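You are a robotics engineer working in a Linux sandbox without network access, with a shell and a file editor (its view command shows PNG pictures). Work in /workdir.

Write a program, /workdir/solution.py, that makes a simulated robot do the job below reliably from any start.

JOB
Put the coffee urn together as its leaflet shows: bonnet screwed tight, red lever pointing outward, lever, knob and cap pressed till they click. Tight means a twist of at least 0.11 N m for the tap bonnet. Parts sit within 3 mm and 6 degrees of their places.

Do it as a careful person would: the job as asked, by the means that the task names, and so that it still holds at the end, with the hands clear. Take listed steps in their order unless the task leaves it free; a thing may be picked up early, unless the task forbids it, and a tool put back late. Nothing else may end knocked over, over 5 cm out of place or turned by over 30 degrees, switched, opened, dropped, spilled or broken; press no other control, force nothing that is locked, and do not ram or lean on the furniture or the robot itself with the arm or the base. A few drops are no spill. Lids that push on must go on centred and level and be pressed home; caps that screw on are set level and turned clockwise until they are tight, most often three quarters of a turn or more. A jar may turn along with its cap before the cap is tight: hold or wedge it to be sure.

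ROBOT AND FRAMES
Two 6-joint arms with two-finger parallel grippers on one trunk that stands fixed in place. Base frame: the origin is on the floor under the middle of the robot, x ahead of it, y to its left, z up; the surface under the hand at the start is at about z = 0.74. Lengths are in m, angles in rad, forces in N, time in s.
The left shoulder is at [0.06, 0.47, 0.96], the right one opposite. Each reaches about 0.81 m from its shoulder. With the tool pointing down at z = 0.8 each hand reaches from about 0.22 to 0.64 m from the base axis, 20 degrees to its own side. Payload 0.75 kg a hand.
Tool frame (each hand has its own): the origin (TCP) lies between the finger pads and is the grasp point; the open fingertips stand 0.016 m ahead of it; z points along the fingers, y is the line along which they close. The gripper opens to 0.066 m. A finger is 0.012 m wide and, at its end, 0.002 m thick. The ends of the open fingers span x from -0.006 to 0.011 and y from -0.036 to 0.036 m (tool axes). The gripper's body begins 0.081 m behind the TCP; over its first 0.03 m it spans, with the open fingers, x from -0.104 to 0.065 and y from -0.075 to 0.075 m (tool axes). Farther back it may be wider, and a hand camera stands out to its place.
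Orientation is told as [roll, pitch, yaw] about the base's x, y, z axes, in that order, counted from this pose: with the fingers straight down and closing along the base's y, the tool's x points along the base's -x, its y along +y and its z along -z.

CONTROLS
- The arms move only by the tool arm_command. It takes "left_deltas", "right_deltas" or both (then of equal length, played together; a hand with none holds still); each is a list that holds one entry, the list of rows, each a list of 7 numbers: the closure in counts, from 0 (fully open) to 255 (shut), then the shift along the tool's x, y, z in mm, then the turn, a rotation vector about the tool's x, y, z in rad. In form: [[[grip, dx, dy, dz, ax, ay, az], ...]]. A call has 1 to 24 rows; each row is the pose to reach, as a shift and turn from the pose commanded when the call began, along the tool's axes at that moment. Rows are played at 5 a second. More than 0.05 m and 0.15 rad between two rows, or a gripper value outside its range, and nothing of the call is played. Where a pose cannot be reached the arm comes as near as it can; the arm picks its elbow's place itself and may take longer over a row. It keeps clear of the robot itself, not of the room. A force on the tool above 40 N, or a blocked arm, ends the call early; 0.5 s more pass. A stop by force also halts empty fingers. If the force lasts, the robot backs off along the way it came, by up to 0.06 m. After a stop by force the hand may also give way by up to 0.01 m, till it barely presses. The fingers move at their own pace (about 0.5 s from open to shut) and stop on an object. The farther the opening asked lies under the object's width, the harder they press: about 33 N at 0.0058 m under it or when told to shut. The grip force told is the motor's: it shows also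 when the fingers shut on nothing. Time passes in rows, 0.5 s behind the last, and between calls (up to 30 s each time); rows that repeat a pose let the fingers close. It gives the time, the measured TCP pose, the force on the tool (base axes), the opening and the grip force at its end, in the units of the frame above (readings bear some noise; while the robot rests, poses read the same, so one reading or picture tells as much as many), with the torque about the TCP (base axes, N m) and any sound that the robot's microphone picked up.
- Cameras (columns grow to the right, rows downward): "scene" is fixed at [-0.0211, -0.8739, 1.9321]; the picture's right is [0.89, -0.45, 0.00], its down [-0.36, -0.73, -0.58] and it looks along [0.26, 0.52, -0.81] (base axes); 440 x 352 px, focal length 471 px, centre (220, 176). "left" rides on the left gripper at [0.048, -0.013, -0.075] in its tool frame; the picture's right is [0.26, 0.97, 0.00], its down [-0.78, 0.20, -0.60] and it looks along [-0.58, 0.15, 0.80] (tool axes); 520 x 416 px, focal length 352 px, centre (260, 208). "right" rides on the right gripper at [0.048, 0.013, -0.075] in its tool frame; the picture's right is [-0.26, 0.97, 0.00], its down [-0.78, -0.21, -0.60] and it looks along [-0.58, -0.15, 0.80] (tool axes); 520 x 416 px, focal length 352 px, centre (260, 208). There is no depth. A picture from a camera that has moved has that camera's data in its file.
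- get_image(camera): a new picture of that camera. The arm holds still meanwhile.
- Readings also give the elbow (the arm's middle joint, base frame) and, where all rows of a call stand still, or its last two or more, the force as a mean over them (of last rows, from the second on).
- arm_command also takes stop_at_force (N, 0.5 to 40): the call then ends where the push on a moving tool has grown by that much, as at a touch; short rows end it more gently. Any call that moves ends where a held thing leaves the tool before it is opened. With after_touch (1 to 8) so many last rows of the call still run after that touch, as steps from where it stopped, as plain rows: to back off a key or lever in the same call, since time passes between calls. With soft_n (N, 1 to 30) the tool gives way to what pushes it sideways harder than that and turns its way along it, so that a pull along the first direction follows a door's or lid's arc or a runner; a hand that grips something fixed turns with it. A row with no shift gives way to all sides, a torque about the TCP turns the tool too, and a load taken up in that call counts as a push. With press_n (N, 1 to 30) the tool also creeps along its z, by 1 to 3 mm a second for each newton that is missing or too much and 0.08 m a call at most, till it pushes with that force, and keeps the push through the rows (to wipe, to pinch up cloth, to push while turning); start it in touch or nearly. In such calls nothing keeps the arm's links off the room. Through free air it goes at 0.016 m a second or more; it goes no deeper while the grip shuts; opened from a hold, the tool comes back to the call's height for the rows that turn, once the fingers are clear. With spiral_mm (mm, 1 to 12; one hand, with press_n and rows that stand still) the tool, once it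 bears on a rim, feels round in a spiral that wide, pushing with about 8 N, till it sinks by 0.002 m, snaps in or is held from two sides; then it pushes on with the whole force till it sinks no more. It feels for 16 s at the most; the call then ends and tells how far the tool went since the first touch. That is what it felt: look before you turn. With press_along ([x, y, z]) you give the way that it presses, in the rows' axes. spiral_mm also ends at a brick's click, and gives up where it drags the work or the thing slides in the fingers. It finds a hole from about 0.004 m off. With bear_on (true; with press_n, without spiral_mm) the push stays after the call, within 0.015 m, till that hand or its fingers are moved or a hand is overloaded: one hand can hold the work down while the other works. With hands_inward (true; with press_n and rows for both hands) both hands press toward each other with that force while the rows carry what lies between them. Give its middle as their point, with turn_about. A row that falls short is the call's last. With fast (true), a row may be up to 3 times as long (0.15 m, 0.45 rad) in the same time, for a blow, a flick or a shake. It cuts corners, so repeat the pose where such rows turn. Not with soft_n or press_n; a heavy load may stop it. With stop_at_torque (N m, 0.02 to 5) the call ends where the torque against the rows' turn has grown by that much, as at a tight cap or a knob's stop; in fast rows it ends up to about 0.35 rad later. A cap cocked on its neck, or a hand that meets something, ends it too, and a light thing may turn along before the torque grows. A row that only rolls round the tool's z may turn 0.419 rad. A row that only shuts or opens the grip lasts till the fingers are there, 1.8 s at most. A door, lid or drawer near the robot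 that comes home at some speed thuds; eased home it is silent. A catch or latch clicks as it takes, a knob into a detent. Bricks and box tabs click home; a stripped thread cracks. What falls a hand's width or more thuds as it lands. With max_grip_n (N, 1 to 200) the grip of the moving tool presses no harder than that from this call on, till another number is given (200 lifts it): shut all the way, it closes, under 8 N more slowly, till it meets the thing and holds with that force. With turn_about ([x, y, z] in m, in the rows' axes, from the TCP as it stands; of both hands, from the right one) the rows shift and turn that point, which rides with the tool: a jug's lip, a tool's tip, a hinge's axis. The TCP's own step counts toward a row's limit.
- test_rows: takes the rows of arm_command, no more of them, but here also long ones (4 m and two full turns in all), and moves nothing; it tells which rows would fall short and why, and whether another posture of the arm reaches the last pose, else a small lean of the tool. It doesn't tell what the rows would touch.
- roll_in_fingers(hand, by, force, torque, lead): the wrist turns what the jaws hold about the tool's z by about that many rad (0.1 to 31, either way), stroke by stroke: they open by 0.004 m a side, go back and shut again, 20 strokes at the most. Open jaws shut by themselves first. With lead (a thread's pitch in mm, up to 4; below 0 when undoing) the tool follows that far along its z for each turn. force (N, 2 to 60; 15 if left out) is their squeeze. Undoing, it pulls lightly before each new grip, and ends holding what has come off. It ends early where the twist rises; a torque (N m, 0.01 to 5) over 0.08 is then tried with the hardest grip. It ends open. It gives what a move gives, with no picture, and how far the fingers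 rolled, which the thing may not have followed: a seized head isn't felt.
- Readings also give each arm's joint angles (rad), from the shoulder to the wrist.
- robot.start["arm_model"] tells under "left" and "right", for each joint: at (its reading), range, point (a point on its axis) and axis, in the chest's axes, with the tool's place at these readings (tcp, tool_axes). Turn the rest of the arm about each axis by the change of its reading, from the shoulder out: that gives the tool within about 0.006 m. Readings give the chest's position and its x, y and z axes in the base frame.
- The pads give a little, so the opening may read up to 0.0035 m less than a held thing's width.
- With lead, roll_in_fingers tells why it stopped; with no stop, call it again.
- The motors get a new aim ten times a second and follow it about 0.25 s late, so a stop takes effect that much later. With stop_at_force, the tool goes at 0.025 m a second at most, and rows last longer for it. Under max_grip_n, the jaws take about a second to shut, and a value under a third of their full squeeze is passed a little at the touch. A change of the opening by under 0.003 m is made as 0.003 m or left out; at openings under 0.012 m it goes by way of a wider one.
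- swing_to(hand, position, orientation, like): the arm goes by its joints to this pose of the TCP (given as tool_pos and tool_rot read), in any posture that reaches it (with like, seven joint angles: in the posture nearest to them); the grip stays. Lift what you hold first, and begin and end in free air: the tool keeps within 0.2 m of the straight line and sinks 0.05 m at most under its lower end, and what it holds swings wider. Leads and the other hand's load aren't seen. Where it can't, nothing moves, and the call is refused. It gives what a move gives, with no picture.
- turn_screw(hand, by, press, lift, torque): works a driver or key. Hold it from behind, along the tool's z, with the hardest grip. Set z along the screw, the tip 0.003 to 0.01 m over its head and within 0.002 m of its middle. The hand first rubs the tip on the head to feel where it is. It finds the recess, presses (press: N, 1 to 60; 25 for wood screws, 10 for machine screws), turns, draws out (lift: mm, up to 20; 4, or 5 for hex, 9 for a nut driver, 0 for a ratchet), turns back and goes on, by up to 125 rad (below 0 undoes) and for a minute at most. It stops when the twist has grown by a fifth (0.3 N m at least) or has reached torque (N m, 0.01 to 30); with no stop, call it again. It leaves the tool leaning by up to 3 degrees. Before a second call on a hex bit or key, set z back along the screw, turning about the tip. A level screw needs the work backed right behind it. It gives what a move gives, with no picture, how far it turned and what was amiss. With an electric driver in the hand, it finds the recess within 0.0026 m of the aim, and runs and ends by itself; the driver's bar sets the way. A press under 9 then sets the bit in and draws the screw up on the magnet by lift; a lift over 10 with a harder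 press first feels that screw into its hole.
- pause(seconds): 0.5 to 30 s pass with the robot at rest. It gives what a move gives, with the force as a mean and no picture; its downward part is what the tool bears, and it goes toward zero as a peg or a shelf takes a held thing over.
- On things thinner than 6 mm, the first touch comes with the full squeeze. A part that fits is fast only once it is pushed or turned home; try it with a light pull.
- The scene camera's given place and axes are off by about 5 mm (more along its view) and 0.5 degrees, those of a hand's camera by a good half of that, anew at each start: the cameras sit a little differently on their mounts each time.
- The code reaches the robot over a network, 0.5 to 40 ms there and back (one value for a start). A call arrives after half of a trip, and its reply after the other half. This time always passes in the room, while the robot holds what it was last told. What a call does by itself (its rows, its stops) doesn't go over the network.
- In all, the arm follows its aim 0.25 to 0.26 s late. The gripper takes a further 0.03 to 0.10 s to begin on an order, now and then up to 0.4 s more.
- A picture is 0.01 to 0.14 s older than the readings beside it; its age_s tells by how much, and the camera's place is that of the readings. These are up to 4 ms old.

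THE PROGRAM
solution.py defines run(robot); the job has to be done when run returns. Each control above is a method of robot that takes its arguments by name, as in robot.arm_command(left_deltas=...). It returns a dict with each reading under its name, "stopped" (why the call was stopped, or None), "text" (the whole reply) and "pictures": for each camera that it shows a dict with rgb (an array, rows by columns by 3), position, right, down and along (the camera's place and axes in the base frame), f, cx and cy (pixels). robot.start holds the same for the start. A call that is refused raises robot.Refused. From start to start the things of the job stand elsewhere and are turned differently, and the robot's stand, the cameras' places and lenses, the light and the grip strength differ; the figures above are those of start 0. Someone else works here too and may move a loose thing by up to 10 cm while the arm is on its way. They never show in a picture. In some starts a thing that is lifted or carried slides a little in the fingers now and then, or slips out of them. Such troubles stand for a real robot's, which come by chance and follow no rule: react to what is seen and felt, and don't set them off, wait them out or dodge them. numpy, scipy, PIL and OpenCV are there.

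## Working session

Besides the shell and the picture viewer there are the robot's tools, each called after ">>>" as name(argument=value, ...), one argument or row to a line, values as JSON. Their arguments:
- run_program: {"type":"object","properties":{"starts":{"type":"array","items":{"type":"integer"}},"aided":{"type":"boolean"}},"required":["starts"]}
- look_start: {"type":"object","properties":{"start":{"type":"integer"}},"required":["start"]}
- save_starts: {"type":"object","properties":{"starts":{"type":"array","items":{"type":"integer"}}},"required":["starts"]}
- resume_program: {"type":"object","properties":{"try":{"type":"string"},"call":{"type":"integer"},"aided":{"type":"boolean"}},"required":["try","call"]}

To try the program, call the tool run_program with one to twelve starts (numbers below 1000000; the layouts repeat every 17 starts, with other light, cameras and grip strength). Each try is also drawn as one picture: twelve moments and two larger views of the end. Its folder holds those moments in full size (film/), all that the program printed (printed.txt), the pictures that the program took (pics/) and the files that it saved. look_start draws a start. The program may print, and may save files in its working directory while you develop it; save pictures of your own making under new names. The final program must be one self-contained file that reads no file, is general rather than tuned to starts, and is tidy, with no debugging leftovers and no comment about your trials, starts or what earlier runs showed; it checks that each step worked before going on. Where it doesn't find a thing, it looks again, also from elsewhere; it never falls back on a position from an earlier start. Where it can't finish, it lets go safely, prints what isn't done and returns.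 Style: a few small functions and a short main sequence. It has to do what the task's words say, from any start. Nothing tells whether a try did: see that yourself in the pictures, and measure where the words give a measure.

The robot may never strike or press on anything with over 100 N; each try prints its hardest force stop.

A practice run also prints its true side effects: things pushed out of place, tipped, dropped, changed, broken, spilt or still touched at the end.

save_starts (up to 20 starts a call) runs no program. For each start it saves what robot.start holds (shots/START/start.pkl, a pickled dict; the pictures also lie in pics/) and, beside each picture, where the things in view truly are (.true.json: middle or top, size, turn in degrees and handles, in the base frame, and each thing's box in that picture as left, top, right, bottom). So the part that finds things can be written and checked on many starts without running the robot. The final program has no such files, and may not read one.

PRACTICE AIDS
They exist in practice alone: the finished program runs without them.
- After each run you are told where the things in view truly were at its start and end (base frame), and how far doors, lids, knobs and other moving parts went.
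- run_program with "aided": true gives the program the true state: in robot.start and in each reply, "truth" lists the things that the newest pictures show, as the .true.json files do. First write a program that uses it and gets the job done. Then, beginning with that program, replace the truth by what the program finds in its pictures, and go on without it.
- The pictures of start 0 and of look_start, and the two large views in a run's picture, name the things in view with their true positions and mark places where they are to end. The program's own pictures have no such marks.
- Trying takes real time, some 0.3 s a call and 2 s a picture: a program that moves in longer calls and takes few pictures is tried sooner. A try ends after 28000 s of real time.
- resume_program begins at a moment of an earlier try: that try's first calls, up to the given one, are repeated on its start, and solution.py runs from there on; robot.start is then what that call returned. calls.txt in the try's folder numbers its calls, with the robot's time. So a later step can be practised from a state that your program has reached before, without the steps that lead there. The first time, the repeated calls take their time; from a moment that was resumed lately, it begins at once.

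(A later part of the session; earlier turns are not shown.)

```bash
cd /workdir; cat src/a_kin.py src/b_view.py src/c_model.py
```

```text
"""Assembles the coffee urn with two arms, guided by the hand cameras."""
import contextlib
import itertools
from dataclasses import dataclass, replace

import cv2
import numpy as np
from scipy.optimize import least_squares
from scipy.spatial.transform import Rotation

MM = 0.001
TABLE = 0.74
TRAY_HALF = np.array([0.1625, 0.1325])
UP = np.array([0.0, 0.0, 1.0])
FINGERS_DOWN = np.diag([-1.0, 1.0, -1.0])
JOINT_LOW = np.array([-3.0, -1.75, 0.36, -2.9, 0.27, -2.95])  # the wrist keeps away from its straight position
JOINT_HIGH = np.array([3.0, 1.18, 3.0, 2.9, 2.13, 2.95])
JOINT_STIFFNESS = np.array([50, 265, 227, 12, 37, 10])


class Trouble(Exception):
    """A step did not work out."""


# ---------------------------------------------------------------- geometry

def rot(vector):
    return cv2.Rodrigues(np.asarray(vector, float))[0]


def rotvec(R):
    return Rotation.from_matrix(R).as_rotvec()


def rot_y(a):
    return rot([0, a, 0])


def rot_z(a):
    return rot([0, 0, a])


def wrap(a):
    return (a + np.pi) % (2 * np.pi) - np.pi


def norm(v):
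    return np.linalg.norm(v, axis=-1)


def unit(v):
    return v / (norm(v)[..., None] + 1e-12)


def bearing(v):
    return np.arctan2(v[1], v[0])


class Pose:
    """A rigid frame. `a @ b` chains frames and `a + v` shifts one."""

    def __init__(self, p=(0, 0, 0), R=np.eye(3)):
        self.p, self.R = np.array(p, float), R

    def __matmul__(self, other):
        return Pose(self.out(other.p), self.R @ other.R)

    def __add__(self, shift):
        return Pose(self.p + shift, self.R)

    def inv(self):
        return Pose(-self.p @ self.R, self.R.T)

    def out(self, points):
        return points @ self.R.T + self.p

    def into(self, points):
        return (points - self.p) @ self.R

    def nudged(self, twist):
        return Pose(self.p + twist[:3], rot(twist[3:]) @ self.R)

    def twist_to(self, other):
        return np.r_[other.p - self.p, rotvec(other.R @ self.R.T)]

    def turned(self, angle, centre):
        return Pose(centre, rot_z(angle)) @ (self + -centre)

    @property
    def axis(self):
        return self.R[:, 2]

    @property
    def yaw(self):
        return bearing(self.R[:, 0])

    @property
    def lean(self):
        return np.arccos(np.clip(self.R[2, 2], -1, 1))


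def hand_pose(p, heading, tilt):
    """Fingers down at p, their tips leaning by tilt toward the heading."""
    return Pose(p, rot_z(heading) @ rot_y(-tilt) @ FINGERS_DOWN)


# -------------------------------------------------------------- kinematics

def shoulder(side):
    return np.array([0.06, 0.47 * side, 0.96])


def links(side, q):
    """The tool's pose, and each joint's axis and place. side: 1 left, -1 right."""
    waist = rot_z(-side * q[0])
    upper = waist @ rot_y(q[1])
    fore = upper @ rot_y(q[2])
    rolled = fore @ rot_z(-side * q[3])
    tool = rolled @ rot_y(q[4]) @ rot_z(-side * q[5])
    top = shoulder(side)
    elbow = top + upper @ [0.05955, 0, 0.3]
    wrist = elbow + 0.3 * fore[:, 2]
    axes = [-side * UP, waist[:, 1], waist[:, 1], -side * fore[:, 2], rolled[:, 1], -side * tool[:, 2]]
    places = [top, top, elbow, wrist, wrist, wrist]
    return Pose(wrist + 0.1997 * tool[:, 2], tool), np.array(axes), np.array(places)


def forward(side, q):
    return links(side, q)[0]


def jacobian(side, q):
    tool, axes, places = links(side, q)
    return np.c_[np.cross(axes, tool.p - places), axes].T


def inverse(side, pose, wrist_back=False):
    """Joint angles for a pose, with the elbow up. Out of reach, the arm is stretched."""
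    wrist = pose.p - 0.1997 * pose.axis - shoulder(side)
    upper, fore, crook = np.hypot(0.05955, 0.3), 0.3, np.arctan2(0.05955, 0.3)
    bend = np.arccos(np.clip((wrist @ wrist - upper**2 - fore**2) / (2 * upper * fore), -1, 1))
    lift = np.arctan2(norm(wrist[:2]), wrist[2]) - np.arctan2(fore * np.sin(bend), upper + fore * np.cos(bend))
    M = (rot_z(bearing(wrist)) @ rot_y(lift + bend)).T @ pose.R
    roll, pitch, spin = -side * bearing(M[:, 2]), np.arccos(np.clip(M[2, 2], -1, 1)), -side * np.arctan2(M[2, 1], -M[2, 0])
    if wrist_back:
        roll, pitch, spin = wrap(roll + np.pi), -pitch, wrap(spin + np.pi)
    return np.array([-side * bearing(wrist), lift - crook, bend + crook, roll, pitch, spin])


def joint_room(q):
    """How far (rad) the joints stay from the ends of their range."""
    return min((q - JOINT_LOW).min(), (JOINT_HIGH - q).min())


def sag_and_friction(side, q):
    """How far each joint rests off its aim under gravity, and the half width of its friction band."""
    tool, axes, places = links(side, q)
    masses = [(0.8, places[1:3].mean(0), 2), (0.9, places[2:4].mean(0), 3), (0.9, tool.out(np.array([-0.012, 0, -0.115])), 6)]
    load = sum((np.cross(centre - places, -9.81 * mass * UP) * axes).sum(1) * (np.arange(6) < joints) for mass, centre, joints in masses)
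    sag = load * [0, 2.4, 1.9, 5, 5, 5]
    friction = [1.3, 3.5, 6.5, 4.3, 3.5, 3.5] + np.abs(load) * [0, 1.4, 0, 0, 0, 0]
    return sag / 1000, friction / 1000


# ---------------------------------------------------------------- pictures

def nominal_mount(side):
    along, right = np.array([-0.5767, 0.1528 * side, 0.8025]), np.array([0.2561 * side, 0.9666, 0])
    return Pose([0.0481, -0.0129 * side, -0.075], Rotation.from_matrix(np.c_[right, np.cross(along, right), along]).as_matrix())


def finger_outline(sign, width):
    """A finger's silhouette in the tool frame: root, three corners of the tip, root."""
    corners = np.array([(24.6, 24.3, -55), (7.5, 1.8, 16), (7.5, 0, 16), (-2.1, 0, 16), (-22.1, 4.2, -55)])
    return (corners * MM + [0, width / 2, 0]) * [1, sign, 1]


def sample(image, pixels):
    """Interpolated values of an image, with its channels along the last axis."""
    flat = pixels.reshape(-1, 2).astype(np.float32)
    padded = np.pad(flat, ((0, 1024 - len(flat) % 1024), (0, 0))).reshape(-1, 1024, 2)
    values = cv2.remap(image, padded, None, cv2.INTER_LINEAR)
    return values.reshape(padded.size // 2, -1)[:len(flat)].reshape(pixels.shape[:-1] + (values.size * 2 // padded.size,))


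class View:
    """A hand camera's picture with the readings that go with it."""

    def __init__(self, arm, picture):
        self.arm, self.q, self.width = arm, arm.q, arm.width
        self.rgb, self.f = picture["rgb"], picture["f"]
        self.centre = np.array([picture["cx"], picture["cy"]]) - 0.5
        smooth = cv2.GaussianBlur(np.sqrt(self.rgb.astype(np.float32) + 4), (0, 0), 0.8) * 8
        self.slopes = cv2.Sobel(smooth, -1, 1, 0, ksize=1), cv2.Sobel(smooth, -1, 0, 1, ksize=1)
        self.place()
        self.mask_fingers()

    def place(self):
        self.tool = self.arm.pose_at(self.q)
        self.camera = self.tool @ self.arm.mount

    def mask_fingers(self):
        hidden = np.zeros(self.rgb.shape[:2], np.uint8)
        for sign in (-1, 1):
            rear = np.array([(21, 7, -35), (21, 60, -35), (-28, 5, -76), (-28, 90, -76)]) * MM
            solid = np.r_[finger_outline(sign, self.width), (rear + [0, self.width / 2, 0]) * [1, sign, 1]]
            pixels = self.pixels(self.tool.out(solid)).round().astype(np.int32)
            for corners in (pixels[:5], pixels[4:]):
                cv2.fillConvexPoly(hidden, cv2.convexHull(corners), 1)
        self.clear = 1 - cv2.dilate(hidden, np.ones((7, 7)))
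        self.clear[:3] = self.clear[-3:] = self.clear[:, :3] = self.clear[:, -3:] = 0

    def tints(self):
        """Brightness, blueness and redness of each pixel, all relative to the table's."""
        logs = np.log(cv2.GaussianBlur(self.rgb.astype(np.float32) + 6, (0, 0), 0.7) / self.arm.table_colour)
        return (logs @ [[0, 0, 1], [1, -1, -1], [0, 1, 0]]).astype(np.float32)

    def pixels(self, points):
        local = self.camera.into(points)
        return self.centre + self.f * local[..., :2] / np.maximum(local[..., 2:], 1e-3)

    def on_level(self, pixels, z):
        """Where the rays through these pixels meet the height z."""
        rays = np.c_[(pixels - self.centre) / self.f, np.ones(len(pixels))] @ self.camera.R.T
        return self.camera.p + rays * (z - self.camera.p[2]) / np.minimum(rays[:, 2:], -1e-3)

    def shows(self, pixels):
        return sample(self.clear, pixels)[..., 0] > 0

    def normals(self, points, tangents):
        pixels = self.pixels(points)
        along = unit(self.pixels(points + 1e-4 * tangents) - pixels)
        return pixels, along[..., ::-1] * [-1, 1]

    def edge_strength(self, pixels, normals):
        """How much more the picture changes across an edge than along it."""
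        gx, gy = (sample(slope, pixels) for slope in self.slopes)
        nx, ny = normals[..., :1].astype(np.float32), normals[..., 1:].astype(np.float32)
        return np.maximum(norm(gx * nx + gy * ny) - norm(gx * ny - gy * nx), 0) / np.sqrt(3)

    def nearest_edges(self, pixels, normals, reach):
        """Distance along each normal to the likeliest edge, and a weight for it."""
        steps = np.arange(-reach - 0.5, reach + 0.51, 0.5)
        strength = self.edge_strength(pixels[:, None] + normals[:, None] * steps[:, None], normals[:, None])
        before, here, after = strength[:, :-2], strength[:, 1:-1], strength[:, 2:]
        score = ((here >= before) & (here > after)) * here / (here + 4) * np.exp(-1.4 * (steps[1:-1] / reach) ** 2)
        best = np.arange(len(pixels)), score.argmax(1)
        a, b, c = before[best], here[best], after[best]
        distance = steps[1:-1][best[1]] + 0.25 * np.clip((a - c) / np.minimum(a - 2 * b + c, -1e-6), -1, 1)
        return distance, (score[best] > 0) * (b / (b + 4)) ** 2 / (1 + (distance / (0.3 * reach)) ** 2)


# ------------------------------------------------------------- calibration

def calibrate_mount(arm, views):
    """Places the camera on the hand so that the open fingers appear where they do."""
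    brightest = cv2.GaussianBlur(np.max([view.rgb for view in views], 0)[..., 1], (0, 0), 0.7)
    dark = (brightest < 0.65 * np.median(brightest[:80])).astype(np.uint8)
    outside, inside = (cv2.distanceTransform(part, cv2.DIST_L2, 5) for part in (1 - dark, dark))
    distance = cv2.GaussianBlur(outside - inside + (dark - 0.5).astype(np.float32), (0, 0), 1)
    points = []
    for sign in (-1, 1):
        root, outer, inner, far, far_root = finger_outline(sign, arm.width)
        points += [np.linspace(outer, 0.55 * outer + 0.45 * root, 14), np.linspace(inner, far, 8)[1:-1],
                   np.linspace(far, 0.5 * (far + far_root), 14)]
    points, view = np.vstack(points), views[0]

    def misfit(shift):
        arm.mount = nominal_mount(arm.side) + shift * MM
        view.place()
        return np.r_[sample(distance, view.pixels(view.tool.out(points)))[:, 0], shift / 3]

    starts = [np.array(shift, float) for shift in itertools.product((-4, 4), repeat=3)]
    fits = [least_squares(misfit, start, loss="cauchy", diff_step=0.03) for start in starts]
    misfit(min(fits, key=lambda result: result.cost).x)


def calibrate_colour(arm, views):
    """Learns how the bare table looks to this camera."""
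    grid = np.mgrid[10:510:8, 10:400:8].reshape(2, -1).T.astype(float)
    colours = []
    for view in views:
        x, y, _ = view.on_level(grid, TABLE).T
        colours.append(sample(view.rgb, grid[view.shows(grid) & (x > 0.2) & (x < 0.7) & (np.abs(y) < 0.5)]))
    colours = np.vstack(colours) + 6.0
    arm.table_colour = np.median(colours[colours[:, 2] < 0.98 * colours[:, 1]], 0)


def tray_border(view):
    """Pixels where the blue tray meets the green table."""
    _, blue, red = view.tints().transpose(2, 0, 1)
    tray = cv2.morphologyEx((blue > 0.2).astype(np.uint8), cv2.MORPH_OPEN, np.ones((3, 3)))
    table = cv2.erode((np.hypot(blue, red) < 0.07).astype(np.uint8), np.ones((5, 5)))
    near = cv2.dilate(table, np.ones((11, 11))) & cv2.dilate(cv2.erode(tray, np.ones((9, 9))), np.ones((15, 15)))
    rims = cv2.findContours(tray, cv2.RETR_EXTERNAL, cv2.CHAIN_APPROX_NONE)[0]
    pixels = np.vstack([np.zeros((0, 2), int)] + [rim[::3, 0] for rim in rims if len(rim) > 150])
    pixels = pixels[near[pixels[:, 1], pixels[:, 0]] > 0].astype(float)
    ground = view.on_level(pixels, TABLE)
    return pixels[view.shows(pixels) & (ground[:, 1] * view.arm.side > 0) & (norm(ground - view.camera.p) < 0.6)]


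def outside_tray(tray, points):
    """Signed distance of points from a tray's outline, seen from above."""
    beyond = np.abs(tray.into(points)[..., :2]) - TRAY_HALF + 0.012
    return norm(np.maximum(beyond, 0)) + np.minimum(beyond.max(-1), 0) - 0.012


def calibrate_arm(arm, views):
    """Finds the joints' zero errors that make all views agree on the tray. Returns the tray's pose."""
    borders = [tray_border(view) for view in views]
    if sum(len(border) > 30 for border in borders) < 3:
        raise Trouble("a tray is not in view")
    mount = arm.mount
    spread = np.r_[0.02, 0.007, 0.007, [0.04] * 3, [0.0007] * 3, [0.005] * 3, 0.008, 0.003]

    def misfit(x):
        arm.zero, twist, shift = np.split(x[3:] * spread, [6, 12])
        arm.mount, arm.shift = mount.nudged(twist), np.r_[shift, 0]
        tray, errors = Pose([x[0], x[1], TABLE], rot_z(x[2])), []
        for view, border in zip(views, borders):
            view.place()
            errors.append(np.min([outside_tray(tray, view.on_level(border, TABLE + z)) for z in (0.002, 0.012)], 0))
        return np.concatenate(errors) + 0.0004, tray

    def cost(x, scale):
        errors = misfit(x)[0] / scale
        tool_error = np.mean([view.tool.p - forward(arm.side, view.q).p for view in views], 0)[:2] - [-0.0015, 0]
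        return np.r_[0.25 * np.sign(errors) * np.sqrt(np.log1p(errors**2)), x[3:], tool_error / 0.003]

    ground = np.vstack([view.on_level(border, TABLE) for view, border in zip(views, borders)])
    x = np.r_[np.percentile(ground[:, :2], (3, 97), axis=0).mean(0), np.zeros(15)]
    for scale in (0.02, 0.008, 0.003, 0.001):
        x = least_squares(cost, x, args=[scale], x_scale=np.r_[0.01, 0.01, 0.03, np.ones(14)], max_nfev=15).x
    errors, tray = misfit(x)
    if np.mean(np.abs(errors) < 0.002) < 0.6:
        raise Trouble("the views disagree about a tray")
    return tray


# ------------------------------------------------------------------ shapes

class Lathe:
    """A solid of revolution, given by (radius, height) corners in mm, standing at (x, y)."""

    def __init__(self, corners, at=(0, 0)):
        self.corners = np.array(corners, float).reshape(-1, 2) * MM
        self.origin = Pose(np.r_[at, 0] * MM)
        self.radius, self.top = self.corners.max(0)

    def outline(self, eye, step):
        """Points and tangents of the creases and of the silhouette seen from the eye."""
        pieces, facing = [], bearing(eye)
        for r, z in self.corners[self.corners[:, 0] > 0]:
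            a = facing + np.linspace(0, 2 * np.pi, int(np.clip(2 * np.pi * r / step, 10, 120)), endpoint=False)
            pieces.append(np.c_[r * np.cos(a), r * np.sin(a), z + 0 * a, -np.sin(a), np.cos(a), 0 * a])
        for (r0, z0), (r1, z1) in zip(self.corners, self.corners[1:]):
            if z1 - z0 > 0.002:
                cosine = (r0 + (r1 - r0) * (eye[2] - z0) / (z1 - z0)) / (norm(eye[:2]) + 1e-9)
                for a in facing + np.arccos(cosine) * np.array([-1, 1]) if abs(cosine) < 1 else ():
                    ends = [[(r + 3e-5) * np.cos(a), (r + 3e-5) * np.sin(a), z] for r, z in ((r0, z0), (r1, z1))]
                    pieces.append(segment(*np.array(ends), step))
        return np.vstack(pieces)

    def hides(self, points, eye):
        rays = unit(eye - points)
        (r0, z0), (dr, dz) = self.corners[:-1].T, np.diff(self.corners, axis=0).T
        (x, y, z), (dx, dy, dh) = points.T[:, :, None], rays.T[:, :, None] + 1e-9
        flat = dz == 0
        t = (z0 - z) / dh
        r = np.hypot(x + t * dx, y + t * dy)
        hit = flat & (t > 4e-4) & ((r - r0) * (r - r0 - dr) <= 0)
        dz = np.where(flat, 1, dz)
        g, h = r0 + dr / dz * (z - z0), dr / dz * dh
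        a, b, c = dx**2 + dy**2 - h**2 + 1e-12, x * dx + y * dy - g * h, x**2 + y**2 - g**2
        discriminant = b * b - a * c
        for sign in (-1, 1):
            t = (sign * np.sqrt(np.abs(discriminant)) - b) / a
            hit |= ~flat & (discriminant > 1e-12) & (t > 4e-4) & (np.abs((z + t * dh - z0) / dz - 0.5) <= 0.5)
        return hit.any(1)

    def distance(self, points, slim):
        """Its hollows count as free only for the points marked as slim."""
        r, z = norm(points[:, :2])[:, None], points[:, 2:]
        low, high = np.minimum(self.corners[:-1], self.corners[1:]), np.maximum(self.corners[:-1], self.corners[1:])
        inner = np.where(slim[:, None] & (low[:, 0] > 0), low[:, 0], -1)
        gaps = np.maximum(np.maximum(r - high[:, 0], inner - r), np.maximum(z - high[:, 1], -z))
        return gaps.min(1)


class Box:
    """A block between two corners in mm, turned by an angle about the vertical."""

    def __init__(self, low, high, angle=0):
        low, high = np.array(low) * MM, np.array(high) * MM
        self.half, self.origin = (high - low) / 2, Pose(R=rot_z(angle)) @ Pose((low + high) / 2)
        self.radius, self.top = norm(self.half[:2]), high[2]

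    def outline(self, eye, step):
        corners = np.array(list(itertools.product((-1, 1), repeat=3)))
        return np.vstack([segment(a * self.half, b * self.half, step)
                          for a, b in itertools.combinations(corners, 2) if (a != b).sum() == 1])

    def hides(self, points, eye):
        rays = unit(eye - points) + 1e-9
        enter, leave = ((sign * np.sign(rays) * (self.half - 1e-4) - points) / rays for sign in (-1, 1))
        return leave.min(1) > np.maximum(enter.max(1), 0)

    def distance(self, points, slim):
        return (np.abs(points) - self.half).max(1)


def segment(a, b, step):
    count = int(np.clip(norm(b - a) / step, 1, 40))
    return np.c_[a + (b - a) * (np.arange(count)[:, None] + 0.5) / count, np.tile(unit(b - a), (count, 1))]


def peg(x, y, radius, top):
    return Lathe([0, 0, radius, 0, radius, top, 0, top], (x, y))


TAP, GAUGE, POT = (133, 0), (0, 124), (0, 0)
SHAPES = {
    "pot": [Lathe([0, 5, 85.7, 5, 85.7, 26, 80, 27, 80, 174.5, 77.2, 174.5, 77.2, 38, 0, 38])],
    "handles": [Box((78, -21.5, 147), (101.5, 21.5, 155.5), angle) for angle in np.radians([-40, 140])],
    "tap": [Lathe([0, 19.5, 5, 19.5, 5, 35.5, 13.6, 35.5, 13.8, 71, 10.4, 71, 8.9, 69.5, 8.9, 46, 0, 46], TAP)],
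    "gauge": [Lathe([0, 34.5, 13.8, 34.5, 13.8, 58.3, 11.8, 58.3, 10.4, 57, 10.4, 46, 0, 46], GAUGE)],
    "plunger": [Lathe([0, 0, 7, 0, 8.5, 1.5, 8.5, 27, 11.7, 27, 11.7, 29.3, 3.4, 29.3, 3.4, 65, 0, 65])],
    "spring": [Lathe([4.4, 0, 6.2, 0, 6.2, 16.3, 4.4, 16.3, 4.4, 0])],
    "bonnet": [Lathe([0, 19, 14.5, 19, 14.5, 0, 18.3, 0, 18.3, 33.6, 5.9, 33.6, 4.2, 31.8, 4.2, 20, 0, 20])],
    "lever": [Lathe([0, 0, 9, 0, 9, 19.8, 0, 19.8]), Box((6.5, -6.5, 9), (41, 6.5, 17.9))],
    "seal": [Lathe([6.3, 1.3, 7.6, 0, 8.7, 0, 10, 1.3, 10, 25.2, 8.7, 26.5, 7.6, 26.5, 6.3, 25.2, 6.3, 1.3])],
    "tube": [Lathe([0, 0, 6, 0, 6, 31, 6, 46, 6, 61, 6, 76, 6, 91, 6, 122, 0, 122])],
    "cap": [Lathe([0, 12, 6.3, 12, 6.3, 0, 10, 0, 10, 13, 10, 15.5, 8.5, 17, 0, 17])],
    "pump": [Lathe([0, 0, 22, 0, 24.8, 3.6, 6, 16.6, 6, 66, 11, 66, 11, 68.5, 6, 68.5, 6, 144, 4.5, 145.7, 0, 145.7])],
    "basket": [Lathe([0, 0, 55, 0, 55, 47.4, 52.3, 47.4, 52.3, 3.6, 9.8, 3.6, 9.8, 45.5, 6.5, 45.5, 6.5, 1, 0, 1])],
    "spreader": [Lathe([0, 0, 57, 0, 57, 3, 11.7, 3, 11.7, 19, 6.6, 19, 6.6, 1, 0, 1])],
    "lid": [Lathe([0, 0, 75, 0, 75, 9, 83.4, 9, 83.4, 10.5, 20, 23.4, 20, 38.4, 14.1, 38.4, 14.1, 20.5, 0, 20.5])],
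    "knob": [Lathe([0, 0, 11.5, 0, 13.3, 1.7, 13.3, 11, 18, 11, 18, 24.8, 13, 29.7, 0, 29.7])],
    "right tray": [peg(35, -85, 9.6, 29), peg(-29.5, 80.5, 12, 18)],
}
TRAY_RIM = [Box((-163, -133, 0), (163, 133, 4))] + [Box((x - 3, -133, 0), (x + 3, 133, 12.5)) for x in (-160, 160)] \
    + [Box((-163, y - 3, 0), (163, y + 3, 12.5)) for y in (-130, 130)]
FITTINGS = {
    "pot": [Box((78, -7, 36), (125, 7, 58), angle) for angle in (0, np.pi / 2)],
    "right tray": TRAY_RIM + [peg(-30.5, 15.5, 4, 14), peg(-92, 78.5, 4, 14), Box((-127, 69, 0), (-120, 88, 15))],
    "left tray": TRAY_RIM + [Box((-126, y - 4, 0), (-55, y + 4, 12)) for y in (-80.5, 0)],
}
GLASS = ("tube", "knob")


class Body:
    """A thing of known shape, with its pose and the uncertainty of that pose. It may carry further pieces."""

    def __init__(self, name, pose, pieces=None):
        self.name, self.pose = name, pose
        self.pieces = pieces or {name: Pose()}
        self.covariance = spread(3 * MM, 2 * MM, 0.02, 0.03)
        self.pinch = np.zeros(3)  # the direction in which it is squashed; its square is the share lost

    @property
    def fallen(self):
        return self.pose.lean > 1

    @property
    def middle(self):
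        return self.pose.out(np.array([0.016 * (self.name == "lever"), 0, SHAPES[self.name][0].top / 2]))

    def solids(self, *catalogues):
        for name, place in self.pieces.items():
            for catalogue in catalogues:
                for solid in catalogue.get(name, ()):
                    yield name, solid, self.pose @ place @ solid.origin

    def outline(self):
        return np.vstack([frame.out(solid.outline(UP + 1, 0.008)[:, :3]) for _, solid, frame in self.solids(SHAPES)])

    def only(self, names):
        return Body(self.name, self.pose, {name: place for name, place in self.pieces.items() if name in names})

    def edges(self, view, others=(), gap=2.5):
        """Visible points of the outline with their tangents, about `gap` pixels apart."""
        eye, outlines = view.camera.p, []
        screens = [entry for body in (self, *others) if norm(body.pose.p - self.pose.p) < 0.3 for entry in body.solids(SHAPES)]
        for name, solid, frame in self.solids(SHAPES):
            outline = solid.outline(frame.into(eye), gap * norm(frame.p - eye) / view.f)
            outline = np.c_[frame.out(outline[:, :3]), outline[:, 3:] @ frame.R.T]
            for other, screen, place in screens:
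                if other == name or other not in GLASS:
                    outline = outline[~screen.hides(place.into(outline[:, :3]), place.into(eye))]
            outlines.append(outline)
        (points, tangents), pinch = np.hsplit(np.vstack(outlines), 2), self.pose.R @ self.pinch
        return points - np.outer((points - self.pose.p) @ pinch, pinch), tangents


def spread(sideways, height, lean, turn):
    return np.diag(np.square([sideways, sideways, height, lean, lean, turn]))


# ----------------------------------------------------------------- fitting

CAMERA_DOUBT = spread(0.15 * MM, 0.15 * MM, 0, 0)


def outline_match(view, pixels, normals):
    """How well outlines, given along the leading axes, show in the picture: from 0 to 1."""
    shown, strength = view.shows(pixels), view.edge_strength(pixels, normals)
    return (shown * strength / (strength + 4)).sum(-1) / (shown.sum(-1) + 6)


def image_motion(view, points, normals):
    """Pixels that points move along their normals for each metre of shift."""
    local = view.camera.into(points)
    return (np.c_[normals, -(normals * local[:, :2]).sum(1) / local[:, 2]] * view.f / local[:, 2:]) @ view.camera.R.T


def shown_edges(body, view, others):
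    points, tangents = body.edges(view, others)
    pixels, normals = view.normals(points, tangents)
    shown = view.shows(pixels)
    return points[shown], pixels[shown], normals[shown]


def match(body, views, others=()):
    outlines = [(view, *shown_edges(body, view, [other for other in others if other is not body])[1:]) for view in views]
    return np.average([outline_match(*entry) for entry in outlines], weights=[len(entry[1]) + 1 for entry in outlines])


def best_shift(body, views, others):
    """The shift, within the body's uncertainty, at which its outline shows best."""
    outlines = [(view, *shown_edges(body, view, others)) for view in views]
    outlines = [entry for entry in outlines if len(entry[1]) >= 12]
    if not outlines:
        return None
    variances, axes = np.linalg.eigh(body.covariance[:3, :3])
    pixel = min(np.median(norm(points - view.camera.p)) / view.f for view, points, _, _ in outlines)
    step = max(1.5 * pixel, 0.3 * variances.prod() ** (1 / 6))
    grid = np.array(list(itertools.product(*(step * np.arange(-n, n + 1) for n in 3 * np.sqrt(variances) // step))))
    unlikely = (grid**2 / variances).sum(1)
    shifts, score = grid[unlikely < 10] @ axes.T, -0.005 * unlikely[unlikely < 10]
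    for view, points, _, normals in outlines:
        some = slice(None, None, 1 + len(points) // 140)
        score += outline_match(view, view.pixels(points[some] + shifts[:, None]), normals[some]) / len(outlines)
    return shifts[score.argmax()]


def refit(body, views, others=(), together=False):
    """Updates the body's pose from pictures, if need be together with the others that hide parts of it.
    Returns how well its outline shows, or 0 when it is out of view."""
    def move(pose):
        for other in others if together else ():
            other.pose = pose @ body.pose.inv() @ other.pose
        body.pose = pose

    others = [other for other in others if other is not body]
    prior, certainty = body.pose, np.linalg.inv(body.covariance)
    shift = best_shift(body, views, others)
    if shift is None:
        return 0.0
    move(prior + shift)
    for reach in (7, 5, 4, 3, 2, 2):
        information, pull = certainty.copy(), certainty @ body.pose.twist_to(prior)
        for view in views:
            points, pixels, normals = shown_edges(body, view, others)
            distance, weight = view.nearest_edges(pixels, normals, reach)
            weight *= 60 / (weight.sum() + 60)
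            motion = image_motion(view, points, normals)
            rows = np.c_[motion, np.cross(points - body.pose.p, motion)]
            evidence = rows.T @ (rows * weight[:, None])
            doubt = np.linalg.inv(np.eye(6) + evidence @ CAMERA_DOUBT)
            information += doubt @ evidence
            pull += doubt @ rows.T @ (weight * distance)
        move(body.pose.nudged(np.linalg.solve(information, pull)))
    body.covariance = np.linalg.inv((information + information.T) / 2)
    return match(body, views, others)


def refit_among(body, views, others, guesses, convincing=0.55):
    """Refits from guesses (pose, uncertainty, handicap) until one is convincing, and keeps the best."""
    fits = []
    for body.pose, body.covariance, handicap in guesses:
        fits.append((refit(body, views, others) - handicap, body.pose))
        score, body.pose = max(fits, key=lambda fit: fit[0])
        if len(fits) > 1 and score > convincing:
            break
```

```bash
cd /workdir; cat src/d_arm.py src/e_plan.py
```

```text
# --------------------------------------------------------------------- arm

class Arm:
    """One arm with its gripper and camera. Poses are those of the real tool, in the base frame."""

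    def __init__(self, robot, name):
        self.robot, self.name, self.side = robot, name, 1 if name == "left" else -1
        self.zero, self.shift, self.mount = np.zeros(6), np.zeros(3), nominal_mount(self.side)
        self.table_colour = None
        self.grip, self.trim = 0, np.zeros(6)
        self.held = self.in_hand = self.taken_from = None
        self.clicked = self.steadying = False
        self.take(robot.start)
        self.aim, self.aim_is_exact = self.order(self.q), False

    def take(self, reply):
        turn = Rotation.from_euler("xyz", reply[f"{self.name}_tool_rot"]).as_matrix()
        read = Pose(reply[f"{self.name}_tool_pos"], turn @ FINGERS_DOWN)
        self.q = inverse(self.side, read, wrist_back=reply[f"{self.name}_joint angles"][5] < 0)
        self.width, self.reply = reply[f"{self.name}_gripper_width"], reply
        self.clicked = (self.clicked or "snap" in reply["text"] or "click" in reply["text"]) and "pop" not in reply["text"]
        if self.held:
            self.held.pose = self.pose @ self.in_hand

    @property
    def pose(self):
        return self.pose_at(self.q)

    def pose_at(self, q):
        return forward(self.side, q + self.zero) + self.shift

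    def joints(self, pose):
        return inverse(self.side, pose + -self.shift) - self.zero

    def look(self):
        return View(self, self.robot.get_image(camera=self.name)["pictures"][self.name])

    def order(self, q, travel=0.0, wrench=np.zeros(6)):
        """The aim that brings the soft joints to q after this travel, while the tool exerts the wrench."""
        sag, friction = sag_and_friction(self.side, q)
        bending = jacobian(self.side, q).T @ wrench / JOINT_STIFFNESS
        return q - sag + friction * np.clip(travel / 0.001, -1, 1) + bending + self.trim

    def play(self, aims, **options):
        """Sends the joint aims as rows, with more rows put in where they lie far apart."""
        poses = [forward(self.side, self.aim)]
        for aim in aims:
            poses += line(poses[-1], forward(self.side, aim), 0.04, 0.13)
        for first in range(0, len(poses) - 1, 24):
            rows = [Pose().twist_to(poses[first].inv() @ pose) / [MM, MM, MM, 1, 1, 1] for pose in poses[first + 1:first + 25]]
            self.take(self.robot.arm_command(**{f"{self.name}_deltas": [[[self.grip, *row.tolist()] for row in rows]]}, **options))
            if self.reply["stopped"] or "short by" in self.reply["text"]:
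                self.aim, self.aim_is_exact = self.order(self.q), False
                return
        self.aim = aims[-1]

    def check(self):
        stopped = self.reply["stopped"] or ""
        if self.held and (self.width < 0.003 or "left the tool" in stopped):
            name, self.held = self.held.name, None
            raise Trouble(f"the {name} slipped out of the fingers")
        if stopped:
            raise Trouble(f"the {self.name} arm was stopped: {stopped}")

    def ease(self):
        """Stops pushing."""
        self.play([(self.aim + self.order(self.q)) / 2, self.order(self.q)])

    def glide(self, *goals):
        """Moves the tool in straight lines and leaves the joints at ease."""
        poses, q, aims = [self.pose], self.q, []
        for goal in goals:
            poses += line(poses[-1], goal, 0.02, 0.1)
        for pose in poses[1:]:
            before, q = q, self.joints(pose)
            aims.append(self.order(q, q - before))
        self.play(aims + aims[-1:] * 2 + [self.order(q)])
        self.check()
        return self.q - q

    def settle(self, goal, tolerance=0.0008):
        """Moves through free air until the readings agree with the goal."""
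        for _ in range(4):
            self.trim = np.clip(self.trim - 0.25 * self.glide(goal), -0.005, 0.005)
            error = self.pose.twist_to(goal)
            if norm(error[:3] * [1, 1, 0.6]) < tolerance and norm(error[3:]) < 0.012:
                break

    def jump(self, aim):
        """Sends the arm to its aim by the joints. Unlike rows, this does not count from the last command."""
        pose = forward(self.side, aim)
        angles = Rotation.from_matrix(pose.R @ FINGERS_DOWN).as_euler("xyz")
        with contextlib.suppress(self.robot.Refused):
            self.take(self.robot.swing_to(hand=self.name, position=pose.p.tolist(), orientation=angles.tolist(),
                                          like=np.insert(aim, 2, 0).tolist()))
            self.aim_is_exact = not self.reply["stopped"]
            self.aim = aim if self.aim_is_exact else self.order(self.q)
            self.check()

    def swing(self, q):
        """Goes to q with all joints moving evenly: in gentle rows, unless the wrist is too straight for that."""
        self.trim *= 0.5
        aim = self.order(q, q - self.q)
        if self.q[4] < 0.15:
            self.jump(aim)
        elif not self.aim_is_exact:
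            self.jump(self.order(self.q))
        if self.aim is not aim:
            rows = 3 + int(max(np.abs(aim - self.aim).max() / 0.08, norm(self.pose_at(q).p - self.pose.p) / 0.028))
            self.play(self.aim + np.outer(np.sin(np.linspace(0, np.pi / 2, rows)[1:])**2, aim - self.aim))
            self.check()
        if np.abs(self.q - q).max() > 0.1:
            self.jump(aim)
        if np.abs(self.q - q).max() > 0.1:
            raise Trouble(f"the {self.name} arm did not get where it should")

    def open(self, width=0.066):
        grip = int(np.clip(255 * (1 - width / 0.066), 0, 255))
        if grip != self.grip:
            self.grip = grip
            self.play([self.order(self.q)])

    def close(self, force):
        self.grip, aim = 255, self.order(self.q)
        for _ in range(6):
            self.play([aim] * 4, max_grip_n=force)
            if self.reply[f"{self.name}_grasp_force"] > 0.6 * min(force, 20):
                break


def line(start, end, step, turn):
    """Evenly spaced poses after start, up to end."""
    twist = start.twist_to(end)
    count = 1 + int(max(norm(twist[:3]) / step, norm(twist[3:]) / turn))
    return [start.nudged(twist * k / count) for k in range(1, count + 1)]


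# ---------------------------------------------------------------- planning

@dataclass
class Fit:
    """How a part is held and where it goes. Lengths in mm, heights above the table, forces in N."""
    site: tuple       # place of its axis on the urn
    guides: tuple     # the pieces whose outline shows that place
    arrive: float     # height of its underside as it comes in
    entry: float      # ... as it begins to engage
    seat: float       # ... when it is home
    hold: float       # height of the fingertips on the part
    width: float      # its width there
    squeeze: float
    drop: float = 0   # how far it may slide home by itself
    press: float = 5  # the hardest push while it is held
    search: float = 2.2  # how far around its place it is tried when it catches
    reach: float = 3  # how far level fingers would reach past its axis
    share: float = 0.85  # of the allowed error, above which it is worth another try
    keyed: bool = False
    play: float = 16  # how much wider than the part the fingers open
    offset: float = 0  # how far from its axis it is gripped
    roll: float = 0   # by how much the grip is turned about the part's x axis
    heading: float = None  # the only heading of the hand at which the fingers meet it squarely

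    def at(self, height):
        return Pose(np.r_[self.site, height] * MM)


FITS = {
    "plunger": Fit(TAP, ("tap",), 105, 71, 46, 44, 6.8, 25),
    "spring": Fit(TAP, ("plunger", "tap"), 140, 111, 75.5, 6.5, 12.4, 8, drop=6),
    "bonnet": Fit(TAP, ("plunger", "tap"), 137, 111, 64, 14, 36.6, 20, drop=6, reach=11),
    "lever": Fit(TAP, ("plunger", "bonnet"), 140, 111, 99, 7, 18, 40, press=26, keyed=True),
    "seal": Fit(GAUGE, ("gauge",), 90, 58.3, 45, 19, 20, 6, press=25, share=0.45),
    "tube": Fit(GAUGE, ("seal", "gauge"), 100, 72.5, 46, 78, 12, 25, press=7),
    "cap": Fit(GAUGE, ("tube", "seal"), 195, 168, 156, 6.5, 20, 35, press=12),
    "pump": Fit(POT, ("pot",), 192, 46, 38, 129, 12, 30, search=4.5),
    "basket": Fit(POT, ("pump",), 208, 184, 108, 33, 19.6, 40, drop=10),
    "spreader": Fit(POT, ("pump", "basket"), 208, 184, 156, 10, 23.4, 30, drop=3),
    "lid": Fit(POT, ("pot", "pump", "spreader"), 205, 176, 166.5, 30, 40, 40, search=3.5),
    "knob": Fit(POT, ("lid",), 230, 205.5, 197, 16.5, 36, 40, press=22),
}
CLICKING = ("lever", "cap", "knob")
REVERSIBLE = ("spring", "seal", "tube")
HANDLE = np.array([70.5, -59.1, 155.5]) * MM
TILTS = np.radians(np.arange(-170, 181, 10))
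HEADINGS = np.radians(np.arange(0, 360, 15))
FINGERTIP = np.array([0.0025, 0, 0.016])
PLATFORM = (0.172, 0.818)  # x and z of the front edge of the robot's platform
SCREW_STROKE = 0.45
TIGHT = 0.11  # N m
ALLOWED_SHIFT, ALLOWED_ANGLE = 3 * MM, np.radians(6)


def box_surface(low, high):
    points = np.array(list(itertools.product(*(np.linspace(a, b, 2 + (b - a) // 15) for a, b in zip(low, high)))))
    return points[((points == low) | (points == high)).any(1)] * MM


HOUSING = np.vstack([box_surface((-25, -77, -100), (25, 77, -77)), box_surface((40, -30, -95), (68, 30, -72)),
                     box_surface((-108, -30, -140), (-25, 30, -88))])
FINGER = np.vstack([np.linspace(tip, root, 9) for tip, root in [
    ((-2, 0, 16), (-25, 3, -55)), ((7.5, 0, 16), (28, 3, -55)), ((-2, 2, 16), (-25, 25, -55)),
    ((7.5, 2, 16), (28, 25, -55)), ((2.5, 2, 16), (2, 25, -55))]] + [box_surface((-30, 3, -72), (36, 28, -55)) / MM]) * MM


class Obstacles:
    """The table, the robot's platform, the leaflet's side of the table and some bodies."""

    def __init__(self, bodies):
        self.solids = [(solid, frame) for body in bodies for _, solid, frame in body.solids(SHAPES, FITTINGS)]
        self.centres = np.reshape([frame.p for _, frame in self.solids], (-1, 3))
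        self.reach = np.array([solid.radius + solid.top * np.sin(frame.lean) for solid, frame in self.solids]) + 0.06
        self.tops = np.array([frame.p[2] + solid.top + solid.radius * np.sin(frame.lean) for solid, frame in self.solids]) + 0.06

    def distance(self, points, slim_count=0):
        """So many of the first points may reach into hollow things."""
        (x, y, z), slim = points.T, np.arange(len(points)) < slim_count
        platform = np.maximum(x - PLATFORM[0], z - PLATFORM[1])
        columns = np.maximum(np.hypot(x - 0.06, np.abs(y) - 0.47) - 0.08, z - 0.99)
        leaflet = np.max([0.66 + 0.6 * (z - TABLE) - x, np.abs(y) - 0.38, z - 1.01], 0)
        gaps = np.min([z - TABLE, platform, columns, leaflet], 0)
        near = (np.hypot(x - self.centres[:, :1], y - self.centres[:, 1:2]) < self.reach[:, None]) & (z < self.tops[:, None])
        for k in np.flatnonzero(near.any(1)):
            solid, frame = self.solids[k]
            gaps[near[k]] = np.minimum(gaps[near[k]], solid.distance(frame.into(points[near[k]]), slim[near[k]]))
        return gaps

    def gaps(self, arm, q, width, load=np.zeros((0, 3)), reaching_in=False):
        """Distances of points on the hand, its load and the forearm, with how far each lies behind the fingertips."""
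        tool, elbow = arm.pose_at(q), links(arm.side, q)[2][2]
        finger = FINGER + [0, width / 2, 0]
        hand = np.r_[finger, finger * [1, -1, 1], HOUSING, load]
        wrist = tool.p - 0.2 * tool.axis
        limbs = np.r_[np.linspace(tool.p - 0.12 * tool.axis, wrist, 4), np.linspace(wrist, elbow, 9)]
        gaps = self.distance(np.r_[tool.out(hand), limbs], 2 * len(finger) * reaching_in)
        gaps[len(hand):] -= 0.04
        return gaps, np.r_[0.016 - hand[:, 2], [0.1] * len(limbs)]

    def room(self, arm, q, width):
        """The hand's clearance as a multiple of what it needs."""
        gaps, behind = self.gaps(arm, q, width, reaching_in=True)
        return (gaps / np.clip(0.0012 + 0.06 * behind, 0, 0.006)).min()


def grasp_on(fit, heading, tilt):
    """The tool's pose in the frame of the part that it holds. Leaning fingers reach a little past its axis."""
    middle = Pose(np.array([fit.offset, 0, fit.hold]) * MM, rot([fit.roll, 0, 0]))
    return middle @ hand_pose(fit.reach * MM * np.sin(tilt) * rot_z(heading)[:, 0], heading, tilt) @ Pose(-FINGERTIP)


def stand_off(hand, share=1.0):
    return hand + share * (0.02 * UP - 0.045 * hand.axis)


def behind(hand, share=1.0):
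    """A pose from which the camera has what the hand is going to grip well within its picture."""
    return hand + share * (0.012 * UP + hand.R @ [0.012, 0, -0.05])


def opening(fit):
    return (fit.width + fit.play) * MM


def strain(arm, poses, width, obstacles):
    """A cost for working at these poses: endless where the arm cannot reach them or would touch something."""
    angles = []
    for pose in poses:
        angles.append(arm.joints(pose))
        if joint_room(angles[-1]) < 0 or np.abs(angles[-1] - angles[0]).max() > 1.1:
            return np.inf
    room = np.inf
    for q in angles:
        room = min(room, obstacles.room(arm, q, width))
        if room < 1:
            return np.inf
    from_body = min(norm(np.maximum(pose.p[::2] - PLATFORM, 0)) for pose in poses)
    cramped = 1.5 * np.exp(-min(map(joint_room, angles)) / 0.12) + 4 / room**3 + 60 * max(0.06 - from_body, 0)
    return cramped + 0.25 * angles[0][3]**2 + 0.04 * angles[0][5]**2


def lifting(hand):
    return [stand_off(hand, 0.5), stand_off(hand), hand + 0.04 * UP]


def strain_tables(arms, fit, pose, bodies, passes=lifting):
    """For each arm, the strain of each tilt and heading for a part at this pose; passes(hand) lists where else the hand has to go."""
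    tables = {arm: np.full((len(TILTS), len(HEADINGS)), np.inf) for arm in arms}
    obstacles, others = Obstacles(bodies), Obstacles([body for body in bodies if body.pose is not pose])
    for (i, tilt), (j, heading), arm in itertools.product(enumerate(TILTS), enumerate(HEADINGS), arms):
        hand = pose @ grasp_on(fit, heading, tilt)
        possible = hand.axis[2] < -0.4 and (fit.heading is None or abs(np.sin(heading - fit.heading)) < 0.01)
        cost = strain(arm, [hand, *passes(hand)], opening(fit), obstacles) if possible else np.inf
        if cost < np.inf:
            closing = min(others.room(arm, arm.joints(hand), (fit.width + play) * MM) for play in (0, fit.play / 2))
            slant = np.arctan2(-hand.R[2, 0], -hand.R[2, 2])
            tables[arm][i, j] = cost + 0.8 * (slant - 0.2)**2 + (1 / closing**3 if closing > 1 else np.inf)
    return tables


@dataclass
class Route:
    """One arm's way of taking a part and of holding it over its goal, against which it is then turned by `turn`."""
    cost: float
    arm: Arm
    fit: Fit
    grasp: Pose
    turn: Pose
    spot: Pose = None


def best_route(fit, takes, puts, slack=0):
    """The part may be let go so many steps of tilt short of its goal, to tip the rest of the way by itself."""
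    routes, turning = [], np.where(np.eye(len(HEADINGS)), 0, np.inf if fit.keyed else 0)
    for arm, short in itertools.product(takes, range(-slack, slack + 1)):
        total = takes[arm][:, :, None] + np.roll(puts[arm], short, 0)[:, None, :] + turning + 1.5 * abs(short)
        i, j, k = np.unravel_index(total.argmin(), total.shape)
        grasp = grasp_on(fit, HEADINGS[j], TILTS[i])
        routes.append(Route(total.min(), arm, fit, grasp, grasp_on(fit, HEADINGS[k], TILTS[(i - short) % len(TILTS)]) @ grasp.inv()))
    return min(routes, key=lambda route: route.cost)


def ground(bodies, low, high, step):
    """A grid of places on the table and on the trays among these bodies."""
    x, y = np.mgrid[low[0]:high[0]:step, low[1]:high[1]:step].reshape(2, -1)
    places = np.c_[x, y, np.full(len(x), TABLE)]
    for tray in (body for body in bodies if "tray" in body.name):
        places[outside_tray(tray.pose, places) < -0.005, 2] += 0.004
    return places


def free_spots(part, urn, bodies):
    """Places with room for the part and free air above it, those in front of the urn first. None is nearer to the table's edge than the trays."""
    solid, obstacles = SHAPES[part.name][0], Obstacles([body for body in bodies if body is not part])
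    reach = max(0.045, solid.radius + 0.012, part.fallen * (solid.top / 2 + 0.02))
    column = np.array([rot_z(angle)[:, 0] * radius + height * UP for angle in HEADINGS
                       for radius in np.linspace(0.01, reach, 7) for height in (0.006, 0.05, 0.11, 0.15)])
    spots, front = [], min(body.pose.p[0] for body in bodies if "tray" in body.name) - TRAY_HALF[0] + solid.radius
    for spot in sorted(ground(bodies, (max(front, 0.26), -0.5), (0.55, 0.5), 0.02), key=lambda spot: norm(spot - urn.pose.p + [0.22, 0, 0])):
        if all(norm(spot - other) > 0.07 for other in spots) and obstacles.distance(spot + column).min() > 0.002:
            spots.append(spot)
            yield spot


def resting(name, R):
    """A part in this attitude on a flat surface, with its middle over the origin."""
    turned = Body(name, Pose(R=R))
    return Pose(-np.r_[turned.middle[:2], turned.outline()[:, 2].min()], R)


def attitudes(name, kind, yaws=HEADINGS):
    """The ways in which a part may rest standing, lying or inverted."""
    if name == "lever":
        leans = {"standing": [(0.26, 0), (0, 0)], "lying": [(np.pi / 2, 1.51), (np.pi / 2, -1.51)], "inverted": [(3.08, 0)]}[kind]
    elif kind == "lying":
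        leans = [({"plunger": 1.45, "pump": 1.71}.get(name, np.pi / 2), 0)]
    elif kind == "standing" or name in ("bonnet", "cap", "knob"):
        leans, yaws = [(np.pi * (kind == "inverted"), 0)], yaws[:1]
    else:
        leans = []
    return [resting(name, rot_z(yaw) @ rot_y(lean) @ rot_z(spin)) for lean, spin in leans for yaw in yaws]


def handling(part):
    """How a part is held to be moved about or turned over on the table, and how to get it out of a tight corner."""
    fit, top = FITS[part.name], SHAPES[part.name][0].top / MM
    hold = top - 9 if part.pose.lean > 2.4 else max(fit.hold, min(13.5, top - 4.5))
    usual = replace(fit, hold=hold, reach=1.5 if part.fallen else fit.reach)
    if part.name != "lever" or not part.fallen:
        return usual, replace(usual, play=7)
    by_hub = usual if part.pose.lean > 2.4 else replace(usual, hold=top / 2, width=top, roll=np.pi / 2, heading=0)
    return replace(usual, hold=13, width=50, squeeze=20, offset=16, heading=np.pi / 2), replace(by_hub, play=9)


def stages(part, urn):
    """The attitudes in which a part may be put down on its way: standing, and for one that has fallen, those before that."""
    name, yaws = part.name, HEADINGS[::3]
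    if name == "lever" and part.fallen:
        standing = [resting(name, rot_z(yaw)) for yaw in yaws]
    else:
        standing = attitudes(name, "standing", [urn.pose.yaw])[:name != "tube"]
    return [standing, attitudes(name, "lying", yaws), attitudes(name, "inverted", yaws)][:1 + part.fallen + (part.pose.lean > 2.4)]


def routes_for(arms, part, urn, bodies):
    """The direct route to the urn and, where that is awkward, routes to spots from which a better one leads there."""
    name, rest = part.name, [body for body in bodies if body is not part]
    moving, cornered = handling(part)
    fit, slack = replace(FITS[name], reach=moving.reach), 2 * (part.fallen and SHAPES[name][0].top < 0.04)

    def fitting(hand):
        axis = (urn.pose @ fit.at(0)).p
        strokes = [hand.turned(angle, axis) for angle in (-SCREW_STROKE, SCREW_STROKE) if name == "bonnet"]
        return [stand_off(hand), hand + UP * (fit.arrive - fit.seat - fit.drop) * MM, *strokes]

    def tables(grip, pose):
        return strain_tables(arms, grip, pose, [*rest, Body(name, pose)])

    puts = strain_tables(arms, fit, urn.pose @ fit.at(fit.seat + fit.drop), rest, fitting)
    routes = [best_route(fit, tables(fit, part.pose), puts)]
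    routes[0].cost += 4 * (part.fallen and name != "tube")
    if routes[0].cost < 3:
        return routes
    takes, spots = tables(moving, part.pose), list(itertools.islice(free_spots(part, urn, bodies), 6 if moving.offset else 4))
    if all(np.isinf(table).all() for table in takes.values()):
        takes = tables(cornered, part.pose)
    else:
        cornered = None
    ahead = [puts if name == "tube" else {arm: table + np.inf for arm, table in puts.items()}]
    for stage, poses in enumerate(stages(part, urn)):
        if stage and min(route.cost for route in routes) < 3 + 4 * stage:
            break
        goals = {arm: np.min([goal[arm] for goal in ahead], 0) for arm in arms}
        for pose, spot in ((pose + spot, spot) for spot in spots for pose in poses):
            there = tables(moving, pose)
            if stage:
                onward = 2 + best_route(moving, there, goals, slack).cost
            else:
                onward = 3 if moving.offset else best_route(fit, tables(fit, pose), puts).cost
            route = best_route(cornered, takes, tables(cornered, pose)) if cornered else best_route(moving, takes, there, slack)
            routes.append(replace(route, cost=route.cost + 1 + onward, spot=resting(name, (pose @ route.turn).R) + spot))
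            ahead.append({arm: table + onward for arm, table in there.items()})
    return routes


def plan(arms, part, urn, bodies):
    """The best route for a part. One that lies and is alike at both ends may be taken either way up."""
    poses, options = [part.pose], []
    if part.name in REVERSIBLE and part.fallen:
        poses.append(part.pose @ Pose(UP * SHAPES[part.name][0].top, rot_y(np.pi)))
    for pose in poses:
        part.pose = pose if FITS[part.name].keyed else Pose(pose.p, rot_z(bearing(pose.axis)) @ rot_y(pose.lean))
        options += [(route, part.pose) for route in routes_for(arms, part, urn, bodies)]
    route, part.pose = min(options, key=lambda option: option[0].cost)
    if route.cost == np.inf:
        raise Trouble(f"there is no way to take the {part.name}")
    return route


def raised(arm, q, rise):
    """The joint angles that hold the hand higher up and, where that is out of reach, nearer to the shoulder."""
    pose = arm.pose_at(q) + rise * UP
    while joint_room(arm.joints(pose)) < 0 and norm(pose.p[:2] - shoulder(arm.side)[:2]) > 0.45:
        pose += 0.01 * unit(shoulder(arm.side) - pose.p) * [1, 1, 0]
    return np.clip(arm.joints(pose), JOINT_LOW, JOINT_HIGH)


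def way_to(arm, end, obstacles):
    """Joint waypoints from where the arm is to the end that keep the hand and its load well clear."""
    load = arm.pose.into(arm.held.outline()) if arm.held else np.zeros((0, 3))

    def gap(q):
        return obstacles.gaps(arm, q, arm.width, load)[0].min()

    ends, ways = np.array([[gap(arm.q)], [gap(end)]]), []
    for rises in sorted(itertools.product((0, 0.06, 0.13, 0.2), repeat=2), key=sum):
        way = [arm.q, *(raised(arm, q, rise) for q, rise in zip((arm.q, end), rises) if rise), end]
        path = np.vstack([np.linspace(a, b, 2 + int(np.abs((b - a) * [2, 2, 1.5, 1, 1, 0.5]).max() / 0.06)) for a, b in zip(way, way[1:])])
        places = np.array([arm.pose_at(q).p for q in path])
        gaps, away = np.array([gap(q) for q in path]), norm(places - places[[0, -1], None])
        if (gaps > np.minimum((ends - 0.004 + 0.04 * away).min(0), 0.01)).all():
            ways.append(((np.minimum((ends + 0.25 * away).min(0), 0.03) - gaps).max(), way[1:]))
            if ways[-1][0] < 0.002:
                break
    if not ways:
        raise Trouble(f"the {arm.name} arm has no clear way")
    return min(ways, key=lambda entry: entry[0])[1]
```

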